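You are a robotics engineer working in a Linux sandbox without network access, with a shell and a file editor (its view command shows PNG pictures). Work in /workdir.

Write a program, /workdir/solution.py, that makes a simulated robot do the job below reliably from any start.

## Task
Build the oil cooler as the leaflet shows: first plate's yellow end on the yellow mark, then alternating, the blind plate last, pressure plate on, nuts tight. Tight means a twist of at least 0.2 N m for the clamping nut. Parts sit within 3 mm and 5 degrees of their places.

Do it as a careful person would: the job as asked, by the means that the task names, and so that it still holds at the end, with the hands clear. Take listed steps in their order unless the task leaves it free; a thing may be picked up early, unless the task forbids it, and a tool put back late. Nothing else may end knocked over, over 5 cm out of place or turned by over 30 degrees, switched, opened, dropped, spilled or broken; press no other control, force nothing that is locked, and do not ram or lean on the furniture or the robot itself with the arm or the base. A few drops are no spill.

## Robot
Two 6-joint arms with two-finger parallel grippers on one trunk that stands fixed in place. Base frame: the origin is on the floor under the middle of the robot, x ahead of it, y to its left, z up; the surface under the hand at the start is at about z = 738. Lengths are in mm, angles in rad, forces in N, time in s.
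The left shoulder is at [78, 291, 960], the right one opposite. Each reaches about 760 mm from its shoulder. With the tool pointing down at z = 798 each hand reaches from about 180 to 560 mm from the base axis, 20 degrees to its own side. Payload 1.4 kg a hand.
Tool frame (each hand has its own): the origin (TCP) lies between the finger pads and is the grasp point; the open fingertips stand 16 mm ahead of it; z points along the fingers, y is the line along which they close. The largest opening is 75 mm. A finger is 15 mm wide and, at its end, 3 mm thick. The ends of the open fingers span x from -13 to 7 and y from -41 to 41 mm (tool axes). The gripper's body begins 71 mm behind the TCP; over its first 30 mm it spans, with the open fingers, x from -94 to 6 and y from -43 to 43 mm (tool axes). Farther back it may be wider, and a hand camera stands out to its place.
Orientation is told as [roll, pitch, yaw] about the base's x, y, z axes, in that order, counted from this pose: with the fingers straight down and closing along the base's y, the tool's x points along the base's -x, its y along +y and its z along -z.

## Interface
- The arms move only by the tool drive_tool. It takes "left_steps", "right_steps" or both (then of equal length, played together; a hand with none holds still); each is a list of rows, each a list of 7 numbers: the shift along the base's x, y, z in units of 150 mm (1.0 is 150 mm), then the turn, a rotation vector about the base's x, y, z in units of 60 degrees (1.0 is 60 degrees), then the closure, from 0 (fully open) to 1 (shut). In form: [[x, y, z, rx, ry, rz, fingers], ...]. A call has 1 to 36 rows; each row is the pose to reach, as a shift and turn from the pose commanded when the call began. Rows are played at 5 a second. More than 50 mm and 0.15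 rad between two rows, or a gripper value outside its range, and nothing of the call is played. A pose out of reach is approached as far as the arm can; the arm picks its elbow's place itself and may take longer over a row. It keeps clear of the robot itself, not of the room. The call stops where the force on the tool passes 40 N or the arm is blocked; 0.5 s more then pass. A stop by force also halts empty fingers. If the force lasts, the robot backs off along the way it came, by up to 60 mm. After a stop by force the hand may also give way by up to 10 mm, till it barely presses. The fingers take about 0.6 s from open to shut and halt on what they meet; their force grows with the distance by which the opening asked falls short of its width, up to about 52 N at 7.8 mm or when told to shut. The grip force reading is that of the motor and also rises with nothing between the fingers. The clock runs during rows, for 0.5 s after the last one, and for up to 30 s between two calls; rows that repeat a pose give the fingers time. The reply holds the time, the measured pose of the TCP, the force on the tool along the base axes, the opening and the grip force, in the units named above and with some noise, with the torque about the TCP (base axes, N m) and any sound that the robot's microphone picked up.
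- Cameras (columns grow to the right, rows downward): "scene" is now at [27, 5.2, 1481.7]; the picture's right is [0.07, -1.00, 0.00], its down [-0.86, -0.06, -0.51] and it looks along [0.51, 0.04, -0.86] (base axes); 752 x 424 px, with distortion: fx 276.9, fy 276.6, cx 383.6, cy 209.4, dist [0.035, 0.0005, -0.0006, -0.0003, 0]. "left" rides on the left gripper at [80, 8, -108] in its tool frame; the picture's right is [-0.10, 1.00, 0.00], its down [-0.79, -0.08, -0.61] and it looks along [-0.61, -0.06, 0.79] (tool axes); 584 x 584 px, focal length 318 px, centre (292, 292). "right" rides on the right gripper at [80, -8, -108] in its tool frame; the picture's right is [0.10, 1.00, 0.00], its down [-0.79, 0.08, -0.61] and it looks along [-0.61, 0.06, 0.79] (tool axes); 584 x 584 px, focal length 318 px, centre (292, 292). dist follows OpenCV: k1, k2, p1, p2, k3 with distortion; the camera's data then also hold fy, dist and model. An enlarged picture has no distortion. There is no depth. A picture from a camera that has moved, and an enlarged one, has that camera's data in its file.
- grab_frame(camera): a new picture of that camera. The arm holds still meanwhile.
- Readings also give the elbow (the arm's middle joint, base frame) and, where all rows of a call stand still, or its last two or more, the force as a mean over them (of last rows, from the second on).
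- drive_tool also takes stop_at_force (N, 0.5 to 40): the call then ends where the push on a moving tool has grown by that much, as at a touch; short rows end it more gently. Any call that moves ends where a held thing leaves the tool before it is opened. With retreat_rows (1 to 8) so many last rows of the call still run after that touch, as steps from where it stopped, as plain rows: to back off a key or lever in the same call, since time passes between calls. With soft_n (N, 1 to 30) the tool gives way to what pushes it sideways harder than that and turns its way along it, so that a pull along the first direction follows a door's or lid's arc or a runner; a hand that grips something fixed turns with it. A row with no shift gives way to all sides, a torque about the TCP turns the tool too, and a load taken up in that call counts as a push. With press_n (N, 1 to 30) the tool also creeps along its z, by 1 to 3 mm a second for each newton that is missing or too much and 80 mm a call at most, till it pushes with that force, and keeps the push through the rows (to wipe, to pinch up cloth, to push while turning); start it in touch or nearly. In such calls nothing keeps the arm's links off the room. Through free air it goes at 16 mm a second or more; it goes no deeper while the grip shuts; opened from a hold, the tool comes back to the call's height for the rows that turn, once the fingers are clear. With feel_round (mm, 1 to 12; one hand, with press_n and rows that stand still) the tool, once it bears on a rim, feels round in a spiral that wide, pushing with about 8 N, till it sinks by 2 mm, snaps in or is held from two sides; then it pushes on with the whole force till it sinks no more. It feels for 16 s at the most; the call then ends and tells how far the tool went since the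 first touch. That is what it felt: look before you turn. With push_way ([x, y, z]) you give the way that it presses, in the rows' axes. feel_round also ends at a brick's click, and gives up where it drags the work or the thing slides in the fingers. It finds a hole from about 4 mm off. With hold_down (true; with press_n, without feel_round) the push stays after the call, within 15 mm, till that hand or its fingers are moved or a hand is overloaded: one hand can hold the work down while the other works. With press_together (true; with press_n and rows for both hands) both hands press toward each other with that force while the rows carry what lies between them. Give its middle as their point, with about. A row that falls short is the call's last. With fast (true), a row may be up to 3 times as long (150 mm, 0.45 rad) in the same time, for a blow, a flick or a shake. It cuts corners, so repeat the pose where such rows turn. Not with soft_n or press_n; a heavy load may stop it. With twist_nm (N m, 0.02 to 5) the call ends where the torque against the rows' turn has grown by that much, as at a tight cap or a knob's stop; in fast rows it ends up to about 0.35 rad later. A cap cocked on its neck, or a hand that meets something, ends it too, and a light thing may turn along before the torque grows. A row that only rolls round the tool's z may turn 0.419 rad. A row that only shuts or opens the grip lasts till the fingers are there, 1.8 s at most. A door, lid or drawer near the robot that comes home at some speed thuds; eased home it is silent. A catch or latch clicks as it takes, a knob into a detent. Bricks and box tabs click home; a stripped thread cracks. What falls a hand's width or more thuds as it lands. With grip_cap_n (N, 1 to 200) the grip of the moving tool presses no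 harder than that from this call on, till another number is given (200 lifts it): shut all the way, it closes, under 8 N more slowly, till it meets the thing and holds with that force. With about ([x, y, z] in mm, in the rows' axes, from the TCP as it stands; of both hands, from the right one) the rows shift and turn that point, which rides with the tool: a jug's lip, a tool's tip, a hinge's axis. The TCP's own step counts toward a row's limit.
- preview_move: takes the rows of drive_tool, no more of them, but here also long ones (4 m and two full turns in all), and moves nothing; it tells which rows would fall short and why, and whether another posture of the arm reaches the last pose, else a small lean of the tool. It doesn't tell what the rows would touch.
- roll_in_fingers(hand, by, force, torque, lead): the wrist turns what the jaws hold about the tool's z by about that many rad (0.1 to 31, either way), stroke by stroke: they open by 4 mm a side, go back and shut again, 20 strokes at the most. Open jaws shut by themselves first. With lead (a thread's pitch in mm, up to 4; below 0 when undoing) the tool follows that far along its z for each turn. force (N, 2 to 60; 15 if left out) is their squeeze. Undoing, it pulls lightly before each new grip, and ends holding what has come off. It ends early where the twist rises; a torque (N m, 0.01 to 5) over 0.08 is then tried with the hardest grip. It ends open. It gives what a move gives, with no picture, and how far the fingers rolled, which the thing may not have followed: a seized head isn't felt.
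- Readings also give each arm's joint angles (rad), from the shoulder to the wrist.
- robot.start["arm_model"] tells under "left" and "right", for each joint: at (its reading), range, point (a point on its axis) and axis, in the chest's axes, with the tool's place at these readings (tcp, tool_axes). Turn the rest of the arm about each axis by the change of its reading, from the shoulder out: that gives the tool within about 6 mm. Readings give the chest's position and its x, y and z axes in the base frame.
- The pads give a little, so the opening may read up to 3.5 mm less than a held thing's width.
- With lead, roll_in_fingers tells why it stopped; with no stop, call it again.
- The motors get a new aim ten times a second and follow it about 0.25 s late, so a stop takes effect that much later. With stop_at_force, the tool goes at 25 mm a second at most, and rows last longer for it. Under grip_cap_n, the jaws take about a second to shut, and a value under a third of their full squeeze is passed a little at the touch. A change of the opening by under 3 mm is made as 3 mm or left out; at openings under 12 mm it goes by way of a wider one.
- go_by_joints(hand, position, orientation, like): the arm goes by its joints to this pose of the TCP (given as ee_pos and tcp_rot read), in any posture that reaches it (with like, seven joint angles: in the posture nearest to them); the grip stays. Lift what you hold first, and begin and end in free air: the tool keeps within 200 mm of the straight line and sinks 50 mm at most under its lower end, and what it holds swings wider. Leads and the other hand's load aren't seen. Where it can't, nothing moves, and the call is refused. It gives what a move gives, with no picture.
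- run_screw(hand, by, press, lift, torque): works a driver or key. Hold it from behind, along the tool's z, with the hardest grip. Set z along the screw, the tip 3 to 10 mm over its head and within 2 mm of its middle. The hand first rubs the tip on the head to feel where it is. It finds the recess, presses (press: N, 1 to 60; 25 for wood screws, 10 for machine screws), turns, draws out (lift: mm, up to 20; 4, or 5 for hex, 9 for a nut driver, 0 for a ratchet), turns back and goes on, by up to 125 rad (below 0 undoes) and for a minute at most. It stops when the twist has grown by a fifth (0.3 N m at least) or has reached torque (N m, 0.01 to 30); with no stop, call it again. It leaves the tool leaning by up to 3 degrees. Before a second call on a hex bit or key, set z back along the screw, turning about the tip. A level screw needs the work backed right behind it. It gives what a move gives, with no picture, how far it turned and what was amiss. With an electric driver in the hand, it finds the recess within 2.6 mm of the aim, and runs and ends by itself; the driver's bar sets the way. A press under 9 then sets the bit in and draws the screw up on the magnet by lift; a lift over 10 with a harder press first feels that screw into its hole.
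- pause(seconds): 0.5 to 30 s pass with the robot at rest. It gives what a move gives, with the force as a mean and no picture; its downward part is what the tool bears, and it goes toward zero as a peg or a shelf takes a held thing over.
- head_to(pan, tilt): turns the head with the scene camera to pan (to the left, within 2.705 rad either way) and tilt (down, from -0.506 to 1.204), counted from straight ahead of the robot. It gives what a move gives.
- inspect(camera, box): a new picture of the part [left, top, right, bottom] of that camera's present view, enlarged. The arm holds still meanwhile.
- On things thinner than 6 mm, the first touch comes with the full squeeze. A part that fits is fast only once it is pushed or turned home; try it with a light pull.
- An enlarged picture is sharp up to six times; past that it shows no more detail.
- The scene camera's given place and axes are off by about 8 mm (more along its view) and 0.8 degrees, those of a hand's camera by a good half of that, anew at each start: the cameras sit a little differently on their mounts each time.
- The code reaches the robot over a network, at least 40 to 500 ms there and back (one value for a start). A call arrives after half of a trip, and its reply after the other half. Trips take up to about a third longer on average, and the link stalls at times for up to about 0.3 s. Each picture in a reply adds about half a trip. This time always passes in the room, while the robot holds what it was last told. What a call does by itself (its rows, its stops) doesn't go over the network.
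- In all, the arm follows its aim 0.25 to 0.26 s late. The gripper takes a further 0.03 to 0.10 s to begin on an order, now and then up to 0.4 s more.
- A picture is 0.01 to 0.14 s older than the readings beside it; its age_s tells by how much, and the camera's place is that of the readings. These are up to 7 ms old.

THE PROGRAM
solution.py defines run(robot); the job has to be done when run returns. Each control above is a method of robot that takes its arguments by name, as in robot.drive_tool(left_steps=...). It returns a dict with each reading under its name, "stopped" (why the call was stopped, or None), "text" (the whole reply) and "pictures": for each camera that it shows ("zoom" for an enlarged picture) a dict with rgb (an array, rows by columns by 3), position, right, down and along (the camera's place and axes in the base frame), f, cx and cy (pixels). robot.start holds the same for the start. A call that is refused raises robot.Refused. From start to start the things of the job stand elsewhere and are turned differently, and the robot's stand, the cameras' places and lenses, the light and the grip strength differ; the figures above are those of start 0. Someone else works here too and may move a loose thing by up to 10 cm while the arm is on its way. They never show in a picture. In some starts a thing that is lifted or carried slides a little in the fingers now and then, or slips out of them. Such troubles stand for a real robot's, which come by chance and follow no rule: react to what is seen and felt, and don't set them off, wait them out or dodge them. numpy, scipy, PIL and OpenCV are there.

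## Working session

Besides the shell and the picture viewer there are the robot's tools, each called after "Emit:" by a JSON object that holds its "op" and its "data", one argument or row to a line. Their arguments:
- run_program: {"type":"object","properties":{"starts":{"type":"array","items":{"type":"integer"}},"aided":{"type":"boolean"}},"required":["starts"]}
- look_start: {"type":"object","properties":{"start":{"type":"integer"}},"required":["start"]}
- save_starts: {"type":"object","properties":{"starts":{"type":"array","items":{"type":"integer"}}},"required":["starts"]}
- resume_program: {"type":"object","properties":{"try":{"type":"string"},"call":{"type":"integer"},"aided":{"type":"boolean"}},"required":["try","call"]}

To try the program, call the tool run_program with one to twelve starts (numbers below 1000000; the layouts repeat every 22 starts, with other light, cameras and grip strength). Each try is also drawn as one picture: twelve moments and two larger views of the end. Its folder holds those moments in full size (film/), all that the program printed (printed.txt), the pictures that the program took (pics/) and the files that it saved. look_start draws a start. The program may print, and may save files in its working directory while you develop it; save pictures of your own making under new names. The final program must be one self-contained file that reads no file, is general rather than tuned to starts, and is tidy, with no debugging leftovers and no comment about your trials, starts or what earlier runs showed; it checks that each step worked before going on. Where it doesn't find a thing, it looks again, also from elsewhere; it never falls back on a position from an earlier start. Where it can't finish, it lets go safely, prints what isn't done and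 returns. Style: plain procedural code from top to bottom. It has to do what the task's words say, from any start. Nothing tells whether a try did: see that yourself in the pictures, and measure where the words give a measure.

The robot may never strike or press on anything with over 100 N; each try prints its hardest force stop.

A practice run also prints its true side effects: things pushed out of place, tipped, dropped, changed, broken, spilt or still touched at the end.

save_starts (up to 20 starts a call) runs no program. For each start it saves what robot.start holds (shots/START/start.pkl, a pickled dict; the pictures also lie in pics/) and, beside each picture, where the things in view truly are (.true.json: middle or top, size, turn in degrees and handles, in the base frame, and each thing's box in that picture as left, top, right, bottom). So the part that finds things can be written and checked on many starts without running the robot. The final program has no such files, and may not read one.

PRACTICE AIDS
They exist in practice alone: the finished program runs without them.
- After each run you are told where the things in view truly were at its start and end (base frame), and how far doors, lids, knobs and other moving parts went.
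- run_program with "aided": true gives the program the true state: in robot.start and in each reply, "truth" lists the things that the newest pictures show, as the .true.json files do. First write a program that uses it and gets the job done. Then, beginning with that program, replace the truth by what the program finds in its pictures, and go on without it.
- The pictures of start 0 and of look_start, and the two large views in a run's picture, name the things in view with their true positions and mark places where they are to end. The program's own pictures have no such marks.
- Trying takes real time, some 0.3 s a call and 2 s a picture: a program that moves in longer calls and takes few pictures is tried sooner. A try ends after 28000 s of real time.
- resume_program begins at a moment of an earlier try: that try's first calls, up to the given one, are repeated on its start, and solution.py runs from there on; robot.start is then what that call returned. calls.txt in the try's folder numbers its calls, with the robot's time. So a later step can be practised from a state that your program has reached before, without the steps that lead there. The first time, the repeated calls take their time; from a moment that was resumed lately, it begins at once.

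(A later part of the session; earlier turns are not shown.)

```bash
cd /workdir && ls && wc -l src/*.py && cat build.sh && cat src/a_geometry.py src/b_vision.py
```

```text
build.sh
dev
pics
runs
shots
solution.py
src
start0
  128 src/a_geometry.py
  276 src/b_vision.py
  168 src/c_motion.py
  170 src/d_looking.py
  135 src/e_planning.py
  177 src/f_handling.py
  134 src/g_nuts.py
   84 src/h_job.py
   44 src/z_debug.py
 1316 total
#!/bin/bash
# build.sh [experiment.py] : development build;  build.sh final : clean build
cd /workdir/src
if [ "$1" = final ]; then cat [a-y]_*.py | grep -v '#dbg$' > ../solution.py
else cat [a-y]_*.py $1 z_debug.py > ../solution.py; fi
python -m py_compile ../solution.py; rm -rf ../__pycache__
"""Builds the plate oil cooler: eight channel plates, the blind plate, the pressure plate and four nuts.

Lengths are in mm and poses are 4 x 4 matrices. A part's frame lies in the middle of its top face, with x toward its
yellow end and z up. The arms are first calibrated against the cooler's base; after that every part is found with the
head camera, measured again with the hand camera, and checked once it has been put in place.
"""
import contextlib
import functools
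import itertools

import cv2
import numpy as np
from numpy.linalg import inv, norm
from scipy.optimize import least_squares
from scipy.spatial.transform import Rotation

SIDE = {"left": 1.0, "right": -1.0}
OTHER = {"left": "right", "right": "left"}
DOWN = np.diag([-1.0, 1.0, -1.0])
DEG = np.pi / 180
TIP = 12.3                  # fingertips ahead of the TCP
BASE_HEIGHT = 52.0          # top of the cooler's base over the table
PLATE_ON_RAILS = 16.0       # top of a plate's sheet over the table
PLATE_STEP = 4.0
COVER_THICKNESS = 8.0
NUT_HEIGHT = 16.0
COVER_TOP = 9 * PLATE_STEP + COVER_THICKNESS
PIN_HEIGHT = 64.0
STUD_HEIGHT = 57.2
PINS = [(89.0, 0.0), (-89.0, 0.0)]
STUDS = [(52.0, 37.0), (-52.0, -37.0), (-52.0, 37.0), (52.0, -37.0)]
BODIES = {"plate": [((-95, -29, -2), (95, 29, 2))],       # the boxes that a part fills, by two corners each
          "cover": [((-107, -48, -COVER_THICKNESS), (107, 48, 0)), ((-20, -7, 0), (20, 7, 26))],
          "nut": [((-12, -12, -NUT_HEIGHT), (12, 12, 0))]}

world = {}                  # the robot, the base's pose, the head camera's correction, the parts seen last
arms = {}                   # for each hand: its readings, its commanded pose and its calibration


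# ---------------------------------------------------------------- geometry

def rot(vector):
    return cv2.Rodrigues(np.array(vector, float))[0]


def rotvec(R):
    return Rotation.from_matrix(R).as_rotvec()


def rx(angle):
    return rot([angle, 0, 0])


def ry(angle):
    return rot([0, angle, 0])


def rz(angle):
    return rot([0, 0, angle])


def pose(place=(0, 0, 0), R=np.eye(3)):
    T = np.eye(4)
    T[:3, :3], T[:3, 3] = R, place
    return T


def raised(T, height):
    return pose([0, 0, height]) @ T


def heading(T):
    return np.arctan2(T[1, 0], T[0, 0])


def levelled(T):
    return pose(T[:3, 3], rz(heading(T)))


def apply(T, points):
    return np.asarray(points, float) @ T[:3, :3].T + T[:3, 3]


def nudge(T, change):
    return T @ pose(change[:3], rot(change[3:]))


def gap(A, B):
    """The shift and turn that lead from A to B, in A's axes."""
    D = inv(A) @ B
    return np.r_[D[:3, 3], rotvec(D[:3, :3])]


def unit(vectors):
    return vectors / (norm(vectors, axis=-1, keepdims=True) + 1e-12)


def forward(hand, q):
    """The tool's pose for six joint angles."""
    s, forearm = SIDE[hand], 1.811 - q[1] - q[2]
    pitch = ry(q[1] + q[2] + q[3] - np.pi)
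    R = pitch @ rx(s * (q[4] - np.pi / 2)) @ rz(s * q[5]) @ DOWN
    wrist = [20 + 264 * np.sin(q[1]) + 252.2 * np.cos(forearm), 0, 264 * np.cos(q[1]) + 252.2 * np.sin(forearm)]
    return pose([60, 300 * s, 960], rz(-s * q[0])) @ pose(wrist - 74 * pitch[:, 2] + R @ [44, 0, 166.3], R)


def inverse(hand, T):
    """The joint angles for a pose of the tool, and how many mm the arm could stretch further."""
    s, R = SIDE[hand], T[:3, :3]
    wrist = T[:3, 3] - R @ [44, 0, 166.3] - [60, 300 * s, 960]
    azimuth = np.arctan2(wrist[1], wrist[0])
    M = rz(-azimuth) @ R @ DOWN
    pitch, lean, roll = np.arctan2(M[0, 2], M[2, 2]), -np.arcsin(M[1, 2]), np.arctan2(M[1, 0], M[1, 1])
    out, up = np.hypot(wrist[0], wrist[1]) - 20 + 74 * np.sin(pitch), wrist[2] + 74 * np.cos(pitch)
    span = np.hypot(out, up)
    bend = np.arccos(np.clip((span ** 2 - 264 ** 2 - 252.2 ** 2) / (2 * 264 * 252.2), -1, 1))
    rise = np.arctan2(up, out) + np.arctan2(252.2 * np.sin(bend), 264 + 252.2 * np.cos(bend))
    shoulder, elbow = np.pi / 2 - rise, 1.811 - np.pi / 2 + bend
    q = [-s * azimuth, shoulder, elbow, pitch + np.pi - shoulder - elbow, np.pi / 2 + s * lean, s * roll]
    return np.array(q), 516.2 - span


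def spare_reach(hand, T):
    """How far a pose lies within the arm's stretch and the wrist's limits; below zero it is out of reach."""
    q, stretch = inverse(hand, T)
    q = q - arms[hand]["offsets"]
    return min(stretch - 5, 200 * (1.48 - abs(q[3])), 200 * (2.02 - abs(q[5])))


# ---------------------------------------------------------------- edge models of the parts

BLUE, YELLOW, LINE, DARK, ANY = range(5)    # what lies on the inner side of an edge


def stroke(points, kind, z=0.0, wall=0, step=4.0):
    """Samples along a polyline with its inside on the left: place, direction, kind, whether a wall drops from it."""
    points = np.array([list(p) + [z] * (3 - len(p)) for p in points], float)
    rows = []
    for a, b in zip(points[:-1], points[1:]):
        n = max(1, int(norm(b - a) / step))
        rows += [[*(a + (b - a) * (i + 0.5) / n), *unit(b - a), kind, wall] for i in range(n)]
    return np.array(rows)


def circle(x, y, z, radius, kind, n=12, way=1, wall=0):
    angles = np.arange(n) * 2 * np.pi / n
    return np.array([[x + radius * c, y + radius * s, z, -s * way, c * way, 0, kind, wall]
                     for c, s in zip(np.cos(angles), np.sin(angles))])


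def shape(edges, posts=(), block=None):
    """A model: edge samples, upright cylinders (x, y, radius, from, to) and the corner of a block that hides them."""
    return dict(edges=np.vstack(edges), posts=posts, block=block)


def base_shape(top=None, with_top=True):
    """The cooler's base. A top part, given as (kind, pose), hides what is under it and may lend its own edges."""
    edges = [stroke([(84, 50), (-105, 50), (-110, 45), (-110, -45), (-105, -50), (84, -50)], BLUE, wall=1, step=5),
             stroke([(84, -50), (84, 50)], BLUE),
             stroke([(84, -50), (110, -50), (110, 50), (84, 50)], YELLOW, wall=1)]
    edges += [circle(x, y, PIN_HEIGHT, 1.5, ANY, 6) for x, y in PINS]
    edges += [circle(x, y, STUD_HEIGHT, 2.15, ANY, 6) for x, y in STUDS]
    posts = [(x, y, 4.4, 20, 50) for x, y in PINS] + [(x, y, 4.0, 25, 50) for x, y in STUDS]
    if top is None:
        return shape(edges + [circle(x, y, 0, 7.2, BLUE, 10, -1) for x in (67, -67) for y in (14.5, -14.5)], posts)
    kind, T = top
    if with_top:
        own = SHAPES[kind]["edges"]
        edges.append(np.c_[apply(T, own[:, :3]), own[:, 3:6] @ T[:3, :3].T, own[:, 6:]])
    return shape(edges, posts, (*BODIES[kind][0][1][:2], T[2, 3] - 1.5))


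def plate_shape():
    gasket = [(0, -26), (53.3, -26), (53.3, -8), (60.3, -1), (79.5, 6), (79.5, 20), (74, 26), (0, 26)]
    end = [(78, -29), (91, -29), (95, -25), (95, -5.4), (83.6, -5.4), (83.6, 5.4), (95, 5.4), (95, 25), (91, 29),
           (78, 29)]
    return shape([stroke(gasket, LINE, 0.8), stroke([(-x, y) for x, y in gasket], LINE, 0.8),
                  circle(67, -14.5, 0.8, 9.7, LINE, 16), circle(-67, -14.5, 0.8, 9.7, LINE, 16),
                  stroke([(56, 24), (56, -3)], YELLOW), stroke([(56, -29)] + end + [(56, 29)], YELLOW, wall=1),
                  stroke([(-x, -y) for x, y in end], ANY, wall=1)])


def cover_shape():
    rim = [(-103, -48), (103, -48), (107, -44), (107, 44), (103, 48)]
    edges = [stroke([(s * x, s * y) for x, y in rim], BLUE, wall=1, step=5) for s in (1, -1)]
    edges += [circle(x, y, 0, 4.85, BLUE, way=-1) for x, y in PINS]
    edges += [circle(x, y, 0, 4.4, BLUE, way=-1) for x, y in STUDS]
    return shape(edges)


def finger_shape(opening):
    """The outline of both fingers as their own camera sees it, in the tool's frame."""
    rim = [(-32, 0, -24), (-26, 0, -14), (-19, 0, -4), (-11, 0, 6), (-4, 0, TIP), (6, 0, TIP), (6, 1.7, TIP),
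           (6, 6, -14), (6, 17.5, -44)]
    return shape([stroke([(x, s * (opening / 2 + y), z) for x, y, z in rim][::-s], DARK, step=1.5) for s in (1, -1)])


SHAPES = {"plate": plate_shape(), "cover": cover_shape(), "bore": shape([circle(0, 0, 0, 4.3, DARK, 48)]),
          "nut": shape([circle(0, 0, 0, 4.3, DARK, 24), circle(0, 0, 0, 12.7, YELLOW, 36, wall=1)])}


# ---------------------------------------------------------------- fitting models to pictures

def pixels(pic, points):
    """Where points, given in the camera's frame, lie in the picture."""
    return points[..., :2] / np.maximum(points[..., 2:], 1.0) * pic["f"] + [pic["cx"] - 0.5, pic["cy"] - 0.5]


def project(pic, T, points):
    return pixels(pic, apply(inv(pic["pose"]) @ T, points))


def sample(image, at):
    at = at.astype(np.float32)
    return cv2.remap(image, at[..., 0], at[..., 1], cv2.INTER_LINEAR, borderMode=cv2.BORDER_REPLICATE)


def camera_pose(picture):
    axes = np.stack([picture["right"], picture["down"], picture["along"]], 1)
    return pose(picture["position"], Rotation.from_matrix(axes).as_matrix())


def prepare(picture, T):
    """A picture taken from the pose T, with a mask of the pixels that can be used."""
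    free = np.zeros(picture["rgb"].shape[:2], np.uint8)
    free[2:-2, 2:-2] = 1
    return dict(picture, pose=T, free=free, image=cv2.GaussianBlur(picture["rgb"].astype(np.float32), (0, 0), 0.6))


def mask_out(pic, T, corners):
    """The picture without what a convex body at T hides."""
    hull = cv2.convexHull(np.clip(project(pic, T, corners), -5000, 5000).round().astype(np.int32))
    free = cv2.fillConvexPoly(pic["free"].copy(), hull, 0)
    return dict(pic, free=cv2.polylines(free, [hull], True, 0, 6))


def mask_gripper(pic, tool, opening):
    for s in (1, -1):
        for part in ([(6, 0, TIP), (6, 2, TIP), (-5, 0, TIP), (-12, 0, 6), (6, 6, -14), (-27, 0, -14)],
                     [(6, 6, -14), (6, 0, -14), (-27, 0, -14), (6, 27, -56), (6, 0, -56), (-60, 0, -50)]):
            pic = mask_out(pic, tool, [(x, s * (opening / 2 + y), z) for x, y, z in part])
    return mask_out(pic, tool, list(itertools.product((10, -94), (-68, 68), (-54, -110))))


def visible_edges(model, eye):
    rows = [model["edges"]]
    for x, y, radius, low, high in model["posts"]:
        side = unit(np.array([y - eye[1], eye[0] - x])) * radius
        rows += [stroke([(*c, low), (*c, high)], ANY, step=5) for c in ((x, y) + side, (x, y) - side)]
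    edges = np.vstack(rows)
    if model["block"] is None:
        return edges
    ray = unit(eye - edges[:, :3]) + 1e-9
    near, far = np.sort([(s * np.array(model["block"]) - edges[:, :3]) / ray for s in (1, -1)], axis=0)
    return edges[far.min(1) < np.maximum(near.max(1), 0)]


def match(pic, model, T, reach):
    """For the samples of a model at T (camera frame): place, normal, nearest fitting edge pixel and its weight."""
    eye = inv(T)[:3, 3]
    edges = visible_edges(model, eye)
    at = pixels(pic, apply(T, edges[:, :3]))
    seen = sample(pic["free"], at[None])[0] > 0
    if seen.sum() < max(20, 0.2 * len(edges)):
        return None
    edges, at = edges[seen], at[seen]
    points, way, kind = edges[:, :3], edges[:, 3:6], edges[:, 6]
    outward = np.cross(way, [0, 0, 1.0])
    along = pixels(pic, apply(T, points + way)) - at
    normal = unit(along)[:, ::-1] * [-1, 1]
    width = np.abs(np.sum((pixels(pic, apply(T, points + outward)) - at) * normal, 1))
    across = np.where(kind == LINE, np.maximum(1.7 * width + 0.3, 1.3), 1.0)[:, None, None] * normal[:, None]
    steps = np.arange(-reach - 0.5, reach + 0.6, 0.5)
    line = at[:, None] + steps[:, None] * normal[:, None]
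    inner, middle, outer = [sum(sample(pic["image"], line + k * across + j * along[:, None]) for j in (-0.7, 0, 0.7)) / 3
                            for k in (-1, 0, 1)]
    change = inner - outer
    bluer = change[..., 2] - change[..., 0]
    walled = ((edges[:, 7] > 0) & (np.sum(outward * unit(eye - points), 1) > 0.08))[:, None]
    contrast = np.choose(kind.astype(int)[:, None], [
        np.where(walled, change[..., 2], bluer), np.where(walled, change[..., 0], -bluer),
        np.minimum(inner.max(2), outer.max(2)) - middle.max(2), -change.mean(2), norm(change, axis=2) / 1.7])
    contrast = contrast / (middle.mean((1, 2))[:, None] + 15)
    a, b, c = contrast[:, :-2], contrast[:, 1:-1], contrast[:, 2:]
    merit = np.where((b >= a) & (b > c) & (b > 0.04), b / (np.abs(b) + 0.3), 0) * np.exp(-(steps[1:-1] / reach) ** 2)
    best = np.arange(len(edges)), merit.argmax(1)
    a, b, c, found = a[best], b[best], c[best], merit[best] > 0
    offset = steps[1:-1][best[1]] + np.where(found, 0.25 * (c - a) / np.maximum(2 * b - a - c, 1e-6), 0)
    return points, normal, at + normal * offset[:, None], found * np.clip(b / 0.15, 0, 1)


def fit(pic, model, guess, slack, reaches=(12, 8, 5, 3, 2, 2)):
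    """Pulls a model from its guessed pose onto the picture's edges; gives its pose and the share of edges found."""
    first = T = inv(pic["pose"]) @ guess
    prior = np.diag(1 / np.square(slack))
    for reach in reaches:
        matched = match(pic, model, T, reach)
        if matched is None:
            return guess, 0.0
        points, normal, found, weight = matched
        for _ in range(4):
            P = apply(T, points)
            miss = np.sum((found - pixels(pic, P)) * normal, 1)
            slope = np.c_[normal, -np.sum(normal * P[:, :2], 1) / P[:, 2]] * pic["f"] / P[:, 2:] @ T[:3, :3]
            J = np.c_[slope, np.cross(points, slope)]
            w = weight / (1 + (miss / (0.35 * reach)) ** 2) ** 2 / (0.5 * reach) ** 2
            T = nudge(T, np.linalg.solve(J.T @ (J * w[:, None]) + prior, J.T @ (w * miss) + prior @ gap(T, first)))
    return pic["pose"] @ T, float(np.mean(weight * (np.abs(miss) < 0.5 * reaches[-1])))


def best_fit(pic, model, guesses, slack, reaches=(12, 8, 5, 3, 2, 2)):
    """The best of the fits from several guesses; it stops at the first one that is beyond doubt."""
    best = None, -1.0
    for guess in guesses:
        best = max(best, fit(pic, model, guess, slack, reaches), key=lambda result: result[1])
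        if best[1] > 0.85:
            break
    return best


def along_sight(pic, T, height):
    """T moved along the line of sight until it lies that much higher."""
    sight = pic["pose"][:3, 3] - T[:3, 3]
    return pose(sight * height / sight[2]) @ T


def from_above(pic, T, half, scale):
    """The picture laid onto the plane z = 0 of T, rows along y and columns along x, and which of it is in view."""
    x, y = np.meshgrid(*[np.arange(-int(h / scale), int(h / scale) + 1) * scale for h in half])
    at = project(pic, T, np.dstack([x, y, 0 * x]))
    blur = 0.4 * scale * pic["f"] / norm(T[:3, 3] - pic["pose"][:3, 3])
    return sample(cv2.GaussianBlur(pic["image"], (0, 0), blur), at), sample(pic["free"], at)


def peaks(score, scale, count, apart):
    """The highest separate cells of a map from above, and their shifts from its middle."""
    score, found = score.astype(np.float32), []
    while len(found) < count and score.max() > 0:
        row, col = np.unravel_index(score.argmax(), score.shape)
        found.append(((row, col), [(col - score.shape[1] // 2) * scale, (row - score.shape[0] // 2) * scale, 0]))
        cv2.circle(score, (int(col), int(row)), int(apart / scale), 0, -1)
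    return found


def search(pic, model, T, radius, turns, count=1, scale=1.5):
    """The likeliest poses of a flat part in the plane of T, within radius (x, y) of it and at the given turns."""
    size = int(125 / scale)
    top, free = from_above(pic, T, np.add(radius, 125), scale)
    level = cv2.GaussianBlur(top.mean(2), (0, 0), 5) + 15
    gy, gx = np.gradient(cv2.GaussianBlur(top[..., 2] - top[..., 0], (0, 0), 0.7)) / level
    strength = np.hypot(gx, gy) + 0.1
    line = cv2.morphologyEx(top.max(2), cv2.MORPH_BLACKHAT, np.ones((5, 5))) / level
    line = line / (line + 0.3)
    maps = [cv2.GaussianBlur((m * free).astype(np.float32), (0, 0), 1.3)
            for m in (gx / strength, gy / strength, 2 * (line - cv2.GaussianBlur(line, (0, 0), 4)))]
    edges = model["edges"][model["edges"][:, 6] != ANY]
    sign = (edges[:, 6] == BLUE) * 1.0 - (edges[:, 6] == YELLOW)
    scores = []
    for turn in turns:
        points, way = edges[:, :3] @ rz(turn).T, edges[:, 3:6] @ rz(turn).T
        cells = tuple(np.round(points[:, 1::-1] / scale).astype(int).T + size)
        total = 0
        for image, weight in zip(maps, (-way[:, 1] * sign, way[:, 0] * sign, edges[:, 6] == LINE)):
            if weight.any():
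                stamp = np.zeros((2 * size + 1, 2 * size + 1), np.float32)
                np.add.at(stamp, cells, weight)
                total = total + cv2.matchTemplate(image, stamp, cv2.TM_CCORR)
        scores.append(total)
    which = np.argmax(scores, 0)
    return [T @ pose(shift, rz(turns[which[cell]])) for cell, shift in peaks(np.max(scores, 0), scale, count, 30)]


def search_nuts(pic, T, radius, count):
    """Places in the plane of T where an even, brass-coloured ring surrounds a black hole."""
    top, free = from_above(pic, T, np.add(radius, 12), 1.0)
    distance = np.hypot(*np.mgrid[-12:13, -12:13])

    def mean(image, low, high):
        band = ((distance >= low) & (distance <= high)).astype(np.float32)
        return cv2.filter2D(image, -1, band / band.sum())

    ring = mean(top, 6.5, 10.5)
    spread = np.sqrt(np.maximum(mean(top ** 2, 6.5, 10.5) - ring ** 2, 0).sum(2))
    score = 0.7 - (mean(top[..., 0], 0, 2.5) + 1.5 * spread + 3) / (ring[..., 0] + 3)
    score *= (ring[..., 2] < 0.75 * ring[..., 0]) & (mean(free.astype(np.float32), 0, 10.5) > 0.9)
    return [T @ pose(shift) for _, shift in peaks(score, 1.0, count, 20)]


def is_blind(pic, T):
    """Whether the plate at T lacks the ports that a channel plate has inside its gasket."""
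    port, slack = shape([circle(0, 0, 0, 7.2, ANY, 24)]), (0.7, 0.7, 0.1, 0.001, 0.001, 0.001)
    return all(fit(pic, port, T @ pose([x, 14.5, 0]), slack, (3, 2, 2))[1] < 0.6 for x in (67, -67))


def find_lying(pic, kind, around, radius, turns=(0.0,), count=1):
    """Parts of one kind that lie flat near the plane of the pose `around`, as (pose, quality), the best first."""
    model, slack = SHAPES[kind], (20, 20, 1, 0.001, 0.001, 0.001) if kind == "nut" else (20, 20, 6, 0.008, 0.008, 0.1)
    if kind == "nut":
        found = [fit(pic, model, T, slack, (3, 2, 2)) for T in search_nuts(pic, around, radius, count)]
    else:
        found = [best_fit(pic, model, [along_sight(pic, T, height) for height in (0, 4, -4, -14)], slack,
                          (8, 5, 3, 2, 2)) for T in search(pic, model, around, radius, turns, count)]
    return sorted([part for part in found if part[1] > 0.72], key=lambda part: -part[1])
```

```bash
cd /workdir && cat src/c_motion.py src/d_looking.py
```

```text
# ---------------------------------------------------------------- moving the arms

FRICTION = np.array([0.0055, 0.013, 0.007, 0.0045, 0.005, 0.0045])     # how far each joint trails its command
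STIFFNESS = np.array([80.0, 80.0, 80.0, 10.0, 10.0, 10.0])             # N m per rad of each joint
LEVER = np.array([480.0, 520.0, 330.0, 240.0, 170.0, 90.0])            # mm at the work per rad of each joint
PLAY = 0.0024                                                          # of the first joint, behind its motor
WEIGHTS = {"plate": 0.5, "cover": 4.2, "nut": 0.4}


class Trouble(Exception):
    """A step did not go as it should have."""


class Unseen(Trouble):
    """A camera did not find what it was to look at."""


def play_left(turned):
    """The share of the first joint's lag that remains after a turn: a quick swing takes most of it up."""
    return 0.3 if abs(turned) > 1.5 * DEG else 1.0


def keep_pose(hand, T):
    arm = arms[hand]
    turned = inverse(hand, T)[0][0] - inverse(hand, arm.get("read", T))[0][0]
    arm.update(read=T, play=np.clip(arm["play"] - turned, -PLAY, PLAY) * play_left(turned))


def keep_readings(reply):
    for hand, arm in arms.items():
        R = Rotation.from_euler("xyz", reply[hand + "_tcp_rot"]).as_matrix() @ DOWN
        keep_pose(hand, pose(reply[hand + "_ee_pos"], R))
        arm.update(opening=reply[hand + "_gripper_width"], torque=np.array(reply[hand + "_torque"]))


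def joints(hand):
    arm = arms[hand]
    return inverse(hand, arm["read"])[0] + arm["offsets"] + [arm["play"], 0, 0, 0, 0, 0]


def tool_pose(hand):
    """Where the tool truly is, by the readings and the calibration."""
    return forward(hand, joints(hand))


def between(A, B, step=30.0, turn=0.12):
    """Poses along the straight way from A to B, without A."""
    shift, spin = B[:3, 3] - A[:3, 3], rotvec(B[:3, :3] @ A[:3, :3].T)
    n = max(1, int(np.ceil(max(norm(shift) / step, norm(spin) / turn))))
    return [pose(A[:3, 3] + shift * k / n, rot(spin * k / n) @ A[:3, :3]) for k in range(1, n + 1)]


def command(hand, aims, **options):
    """Plays commanded poses; tells why the robot stopped, or None."""
    arm = arms[hand]
    aims = [T for A, B in zip([arm["aim"]] + aims, aims) for T in between(A, B, 48, 0.145)]
    for first in range(0, len(aims), 36):
        part, now = aims[first:first + 36], arm["aim"]
        rows = [[*(T[:3, 3] - now[:3, 3]) / 150, *rotvec(T[:3, :3] @ now[:3, :3].T) / (60 * DEG), arm["closure"]]
                for T in part]
        reply = world["robot"].drive_tool(**{hand + "_steps": np.round(rows, 6).tolist()}, **options)
        keep_readings(reply)
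        arm["aim"] = part[-1]
        if reply["stopped"] or "out of reach" in reply["text"]:
            note("STOPPED", hand, reply["text"])  #dbg
            arm["aim"] = arm["read"]
            return reply["stopped"] or "the pose was not reached"
    return None


def sag(hand, q):
    """How far the joints give way to each newton that hangs from the fingertips."""
    heights = [apply(forward(hand, q + step), [0, 0, TIP])[2] for step in np.eye(7, 6) / 1000]
    return (heights[6] - np.array(heights[:6])) / STIFFNESS


def follow(hand, path, **options):
    """Takes the tool along true poses, leading each joint by its friction and its load."""
    arm = arms[hand]
    start = passed = joints(hand)
    way, aims = np.zeros(6), []
    for T in path:
        q = inverse(hand, T)[0]
        moves = np.abs(q - passed) * LEVER > 0.4
        way = np.where(moves, np.sign(q - passed) * [play_left(2 * (q - passed)[0]), 1, 1, 1, 1, 1], way)
        passed = np.where(moves, q, passed)
        aims.append(forward(hand, q - arm["offsets"] + arm["bias"] + FRICTION * way - arm["load"] * sag(hand, q)))
    stopped = command(hand, aims, **options)
    trace("follow", hand=hand, start=start, q=q, end=joints(hand), bias=arm["bias"].copy(), way=way, n=len(path), load=arm["load"])  #dbg
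    if stopped:
        raise Trouble(f"the {hand} arm was stopped: {stopped}")
    return (q - joints(hand)) * np.abs(way)


def move(hand, T, step=30.0):
    """Goes straight to T through free air."""
    short = follow(hand, between(tool_pose(hand), T, step))
    arms[hand]["bias"] += 0.15 * np.clip(short, -0.012, 0.012)


def miss(hand, T):
    """How far the tool is off T: sideways, in height, and by its turn at 50 mm from the TCP."""
    now = tool_pose(hand)
    return np.array([norm((now - T)[:2, 3]), abs((now - T)[2, 3]), 50 * norm(gap(now, T)[3:])])


def settle(hand, T, within=(1.0, 1.5, 0.7), tries=8):
    """Goes to T through free air and corrects until the tool rests there."""
    for _ in range(tries):
        if np.all(miss(hand, T) < within):
            return
        move(hand, T, 15.0)


def set_fingers(hand, opening):
    arm = arms[hand]
    arm["closure"] = 1 - opening / 75
    command(hand, [arm["aim"]] * 2)


def facing(yaw, tilt=0.0):
    """The tool's axes: turned by yaw from straight down, and tilted about the closing line, camera down for tilt < 0."""
    return rz(yaw) @ DOWN @ ry(tilt)


def within_reach(hand, T, pivot=None):
    """T, brought within the arm's reach: leaned about the pivot if there is one, else drawn toward the shoulder."""
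    inward = unit(np.array([60 - T[0, 3], 300 * SIDE[hand] - T[1, 3], 0]))
    for step in range(150):
        q, stretch = inverse(hand, T)
        if q[3] - arms[hand]["offsets"][3] > 1.48 or (stretch < 5 and pivot is not None and step < 30):
            about = pose(T[:3, 3] if pivot is None else pivot)
            T = about @ pose(R=rot(0.5 * DEG * np.cross([0, 0, 1], inward))) @ inv(about) @ T
        elif stretch < 5:
            T = pose(max(1, 5 - stretch) * inward) @ T
        else:
            break
    return T


def travel(hand, goal, height):
    """Rises to the height, crosses over there by the way that the wrist can turn, and sinks to the goal."""
    now = tool_pose(hand)
    A, B = [within_reach(hand, raised(T, max(0, height - T[2, 3]))) for T in (now, goal)]
    yaw_a, yaw_b = [SIDE[hand] * (q[5] - q[0]) for q in (inverse(hand, A)[0], inverse(hand, B)[0])]
    lean_a, lean_b = rz(-yaw_a) @ A[:3, :3], rz(-yaw_b) @ B[:3, :3]
    shift, spin = B[:3, 3] - A[:3, 3], rotvec(lean_b @ lean_a.T)
    n = 1 + int(max(norm(shift) / 40, np.hypot(yaw_b - yaw_a, norm(spin)) / 0.135))
    across = [pose(A[:3, 3] + k * shift, rz(yaw_a + k * (yaw_b - yaw_a)) @ rot(k * spin) @ lean_a)
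              for k in np.arange(1, n + 1) / n]
    path = between(now, A) + [A] + across + between(B, goal)
    short = follow(hand, [within_reach(hand, T) for T in path])
    arms[hand]["bias"] += 0.15 * np.clip(short, -0.012, 0.012)


def parking_pose(hand):
    return pose([190, 530 * SIDE[hand], 1005], DOWN)


def is_parked(hand):
    return norm((tool_pose(hand) - parking_pose(hand))[:3, 3]) < 50


def park(hand):
    if not is_parked(hand):
        travel(hand, parking_pose(hand), 980)


# ---------------------------------------------------------------- looking and calibrating

def zoom_box(pic, place, width):
    """The part of a picture that shows so many mm around a place."""
    rows, cols = pic["rgb"].shape[:2]
    depth = apply(inv(pic["pose"]), place)[2]
    half = min(pic["f"] * width / depth, cols) / 2 * np.array([1, rows / cols])
    middle = np.clip(project(pic, pose(), place), half, [cols, rows] - half)
    return [int(round(edge)) for edge in (*(middle - half), *(middle + half))]


def fetch_picture(camera, box=None):
    robot = world["robot"]
    reply = robot.grab_frame(camera=camera) if box is None else robot.inspect(camera=camera, box=box)
    return next(iter(reply["pictures"].values()))


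def scene_picture(place, width):
    picture = fetch_picture("scene", zoom_box(world["scene"], place, width))
    return prepare(picture, world["scene"]["pose"])


def hand_picture(hand, box=None):
    arm = arms[hand]
    picture = fetch_picture(hand, box)
    keep_pose(hand, camera_pose(picture) @ inv(arm["given mount"]))
    tool = tool_pose(hand)
    return mask_gripper(prepare(picture, tool @ arm["mount"]), tool, arm["opening"])


def viewpoint(hand, place, R, distance, above=0.25):
    """The tool's pose with axes R from which its camera sees a place, so many rad above the picture's middle."""
    mount = arms[hand]["mount"]
    seen = apply(mount, distance * np.array([0, -np.sin(above), np.cos(above)]))
    return within_reach(hand, pose(place - R @ seen, R), place)


def find_base():
    """Finds the cooler's base with the head camera and levels that camera by it."""
    model = base_shape()
    for pan, tilt in ((0.0, 1.0), (0.25, 0.9), (-0.25, 0.9)):
        keep_readings(world["robot"].head_to(pan=pan, tilt=tilt))
        world["robot"].pause(seconds=0.5)
        picture = fetch_picture("scene")
        world["scene"] = prepare(picture, camera_pose(picture))
        middle = pose([500, 0, 738 + BASE_HEIGHT])
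        pic = scene_picture(middle[:3, 3], 1100)
        guesses = search(pic, model, middle, (180, 400), np.arange(0, 360, 4) * DEG, 3, 2.5)
        rough, _ = best_fit(pic, model, guesses, (20, 20, 20, 0.02, 0.02, 0.1))
        pic = scene_picture(rough[:3, 3], 400)
        guesses = [along_sight(pic, levelled(rough), height) for height in (0, -15, 15)]
        base, quality = best_fit(pic, model, guesses, (20, 20, 20, 0.03, 0.03, 0.1))
        if quality > 0.72:
            world["base"], world["base in scene"] = levelled(base), inv(pic["pose"]) @ base
            return
    raise Trouble("the cooler's base was not found")


def measure_mount(hand):
    """Finds how the camera sits on the hand from the outline of the open fingers."""
    arm = arms[hand]
    pic = prepare(fetch_picture(hand), arm["given mount"])
    guesses = [pose([0, y, z]) for z in (4, -6, 14) for y in (0, -6, 6)]
    tool, quality = best_fit(pic, finger_shape(arm["opening"]), guesses, (6, 6, 8, 0.008, 0.008, 0.008),
                             (20, 12, 8, 5, 3, 2, 2))
    note("fingers", hand, gap(pose(), tool), quality)  #dbg
    if quality > 0.6:
        arm["mount"] = inv(tool) @ arm["given mount"]
        arm["fingers"].append(inv(arm["mount"])[:3, 3])


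def solve_calibration(views, first_base):
    """Fits the base's pose, the joints' offsets and the cameras' mounts to all views of the base."""
    def adopt(x):
        world["base"] = nudge(first_base, [*x[:3], 0, 0, x[3]])
        for arm, part in zip(arms.values(), x[4:].reshape(2, 12)):
            arm["offsets"], arm["mount"] = part[:6], nudge(arm["given mount"], part[6:])

    def misfit(x):
        adopt(x * spread)
        seen = [gap(world["base"], forward(hand, q + arms[hand]["offsets"]) @ arms[hand]["mount"] @ base)
                / [0.8, 0.8, 0.5, 0.003, 0.003, 0.003] for hand, q, base in views]
        fingers = [apply(arm["mount"], tcp) / [1.2, 0.6, 1.5] for arm in arms.values() for tcp in arm["fingers"]]
        return np.concatenate([x] + seen + fingers)

    spread = np.array([15, 15, 15, 0.015] + ([0.02] * 3 + [0.05, 0.05, 0.03] + [5] * 3 + [0.01] * 3) * 2)
    result = least_squares(misfit, np.zeros(28))
    adopt(result.x * spread)
    note("calibration", np.abs(result.fun[28:]).max(), world["base"][:3, 3], [(a["offsets"] / DEG, gap(a["given mount"], a["mount"])[:3], [apply(a["mount"], t) for t in a["fingers"]]) for a in arms.values()])  #dbg
    world["table"] = world["base"][2, 3] - BASE_HEIGHT
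    world["scene"]["pose"] = world["base"] @ inv(world["base in scene"])


def calibrate():
    """Each hand looks at the base from several sides."""
    first_base, model, views = world["base"], base_shape(), []
    for hand, s in SIDE.items():
        for yaw, tilt, distance in ((-20, 10, 330), (-30, -15, 340), (-90, -10, 310), (-100, 20, 270), (50, 25, 270)):
            base = world["base"]
            travel(hand, viewpoint(hand, base[:3, 3], facing(s * yaw * DEG, tilt * DEG), distance), base[2, 3] + 130)
            if len(arms[hand]["fingers"]) < 2:
                measure_mount(hand)
            pic = hand_picture(hand)
            guesses = itertools.chain([base], (T for height in (0, -20, 20, -40, 40) for T in search(
                pic, model, raised(base, height), (80, 80), np.arange(-12, 13, 2) * DEG, 1, 2.5)))
            seen, quality = best_fit(pic, model, guesses, (30, 30, 30, 0.1, 0.1, 0.1), (16, 12, 8, 8, 5, 3, 2, 2))
            note("view", hand, quality, gap(base, seen))  #dbg
            if quality > 0.75:
                views.append((hand, joints(hand) - arms[hand]["offsets"], inv(pic["pose"]) @ seen))
                solve_calibration(views, first_base)
        if sum(view[0] == hand for view in views) < 3:
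            raise Trouble(f"the {hand} hand's camera did not find the base")
        park(hand)


LYING = {"plate": (PLATE_ON_RAILS, np.arange(0, 360, 5) * DEG, 10),        # height, turns and number to search for
         "cover": (COVER_THICKNESS, np.arange(0, 180, 4) * DEG, 3),
         "nut": (NUT_HEIGHT, (0.0,), 8)}


def survey():
    """Finds the loose parts with the head camera, both arms out of the way; gives the pictures."""
    for hand in SIDE:
        park(hand)
    base = world["base"]
    middles = [pose([500, base[1, 3] + side, world["table"]]) for side in (0, 340, -340)]
    pics = [scene_picture(middle[:3, 3], 780) for middle in middles]
    world["parts"] = {kind: [] for kind in LYING}
    for kind, (height, turns, count) in LYING.items():
        seen = [(abs(T[1, 3] - middle[1, 3]), T, pic) for middle, pic in zip(middles, pics)
                for T, _ in find_lying(pic, kind, raised(middle, height), (280, 340), turns, count)]
        for _, T, pic in sorted(seen, key=lambda sight: sight[0]):
            known = any(norm(T[:3, 3] - part["pose"][:3, 3]) < 15 for part in world["parts"][kind])
            on_cooler = any(np.all(np.abs(gap(base, along_sight(pic, T, base[2, 3] + up - T[2, 3]))[:2]) < (110, 45))
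                            for up in range(0, 80, 10))
            if not known and not (on_cooler and (kind == "nut" or T[2, 3] > base[2, 3] - 10)):
                world["parts"][kind].append(dict(pose=T, blind=kind == "plate" and is_blind(pic, T)))
    note("SURVEY", [(kind, [(p["pose"], p["blind"]) for p in parts]) for kind, parts in world["parts"].items()])  #dbg
    return pics


def map_clutter(pics):
    """Notes how much room to leave over the bright things, such as racks and leaflets, that are no part of the job."""
    def disc(cells):
        return cv2.getStructuringElement(cv2.MORPH_ELLIPSE, (cells, cells))

    middle, green = pose([500, world["base"][1, 3], world["table"] + 30]), 0
    for pic in pics:
        for to_block, half in obstacles():
            pic = mask_out(pic, inv(to_block), list(itertools.product(*zip(-half - 6, half + 6))))
        top, free = from_above(pic, middle, (320, 760), 2.0)
        green = np.maximum(green, top[..., 1] * free)
    bright = cv2.morphologyEx(np.uint8(green > 1.4 * np.median(green[green > 0])), cv2.MORPH_CLOSE, disc(15))
    cv2.drawContours(bright, cv2.findContours(bright, cv2.RETR_EXTERNAL, cv2.CHAIN_APPROX_NONE)[0], -1, 1, -1)
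    bright = cv2.morphologyEx(bright, cv2.MORPH_OPEN, disc(19))
    heights = 40.0 * cv2.dilate(bright, disc(7)) + 135.0 * cv2.erode(bright, disc(11))
    world["clutter"] = middle[:2, 3] - (322, 762), np.float32(np.pad(heights, 1))
    cv2.imwrite("clutter.png", np.uint8(np.dstack([green, green, np.maximum(green, 255 * (heights > 0))])))  #dbg


def begin(robot):
    world.update(robot=robot, top=None)
    for hand in SIDE:
        arms[hand] = dict(offsets=np.zeros(6), bias=np.zeros(6), play=0.0, load=0.0, closure=0.0, fingers=[], grip=None)
    keep_readings(robot.start)
    for hand, arm in arms.items():
        arm["aim"], arm["view"] = arm["read"], robot.start["pictures"][hand]
        arm["given mount"] = arm["mount"] = inv(arm["read"]) @ camera_pose(arm["view"])
```

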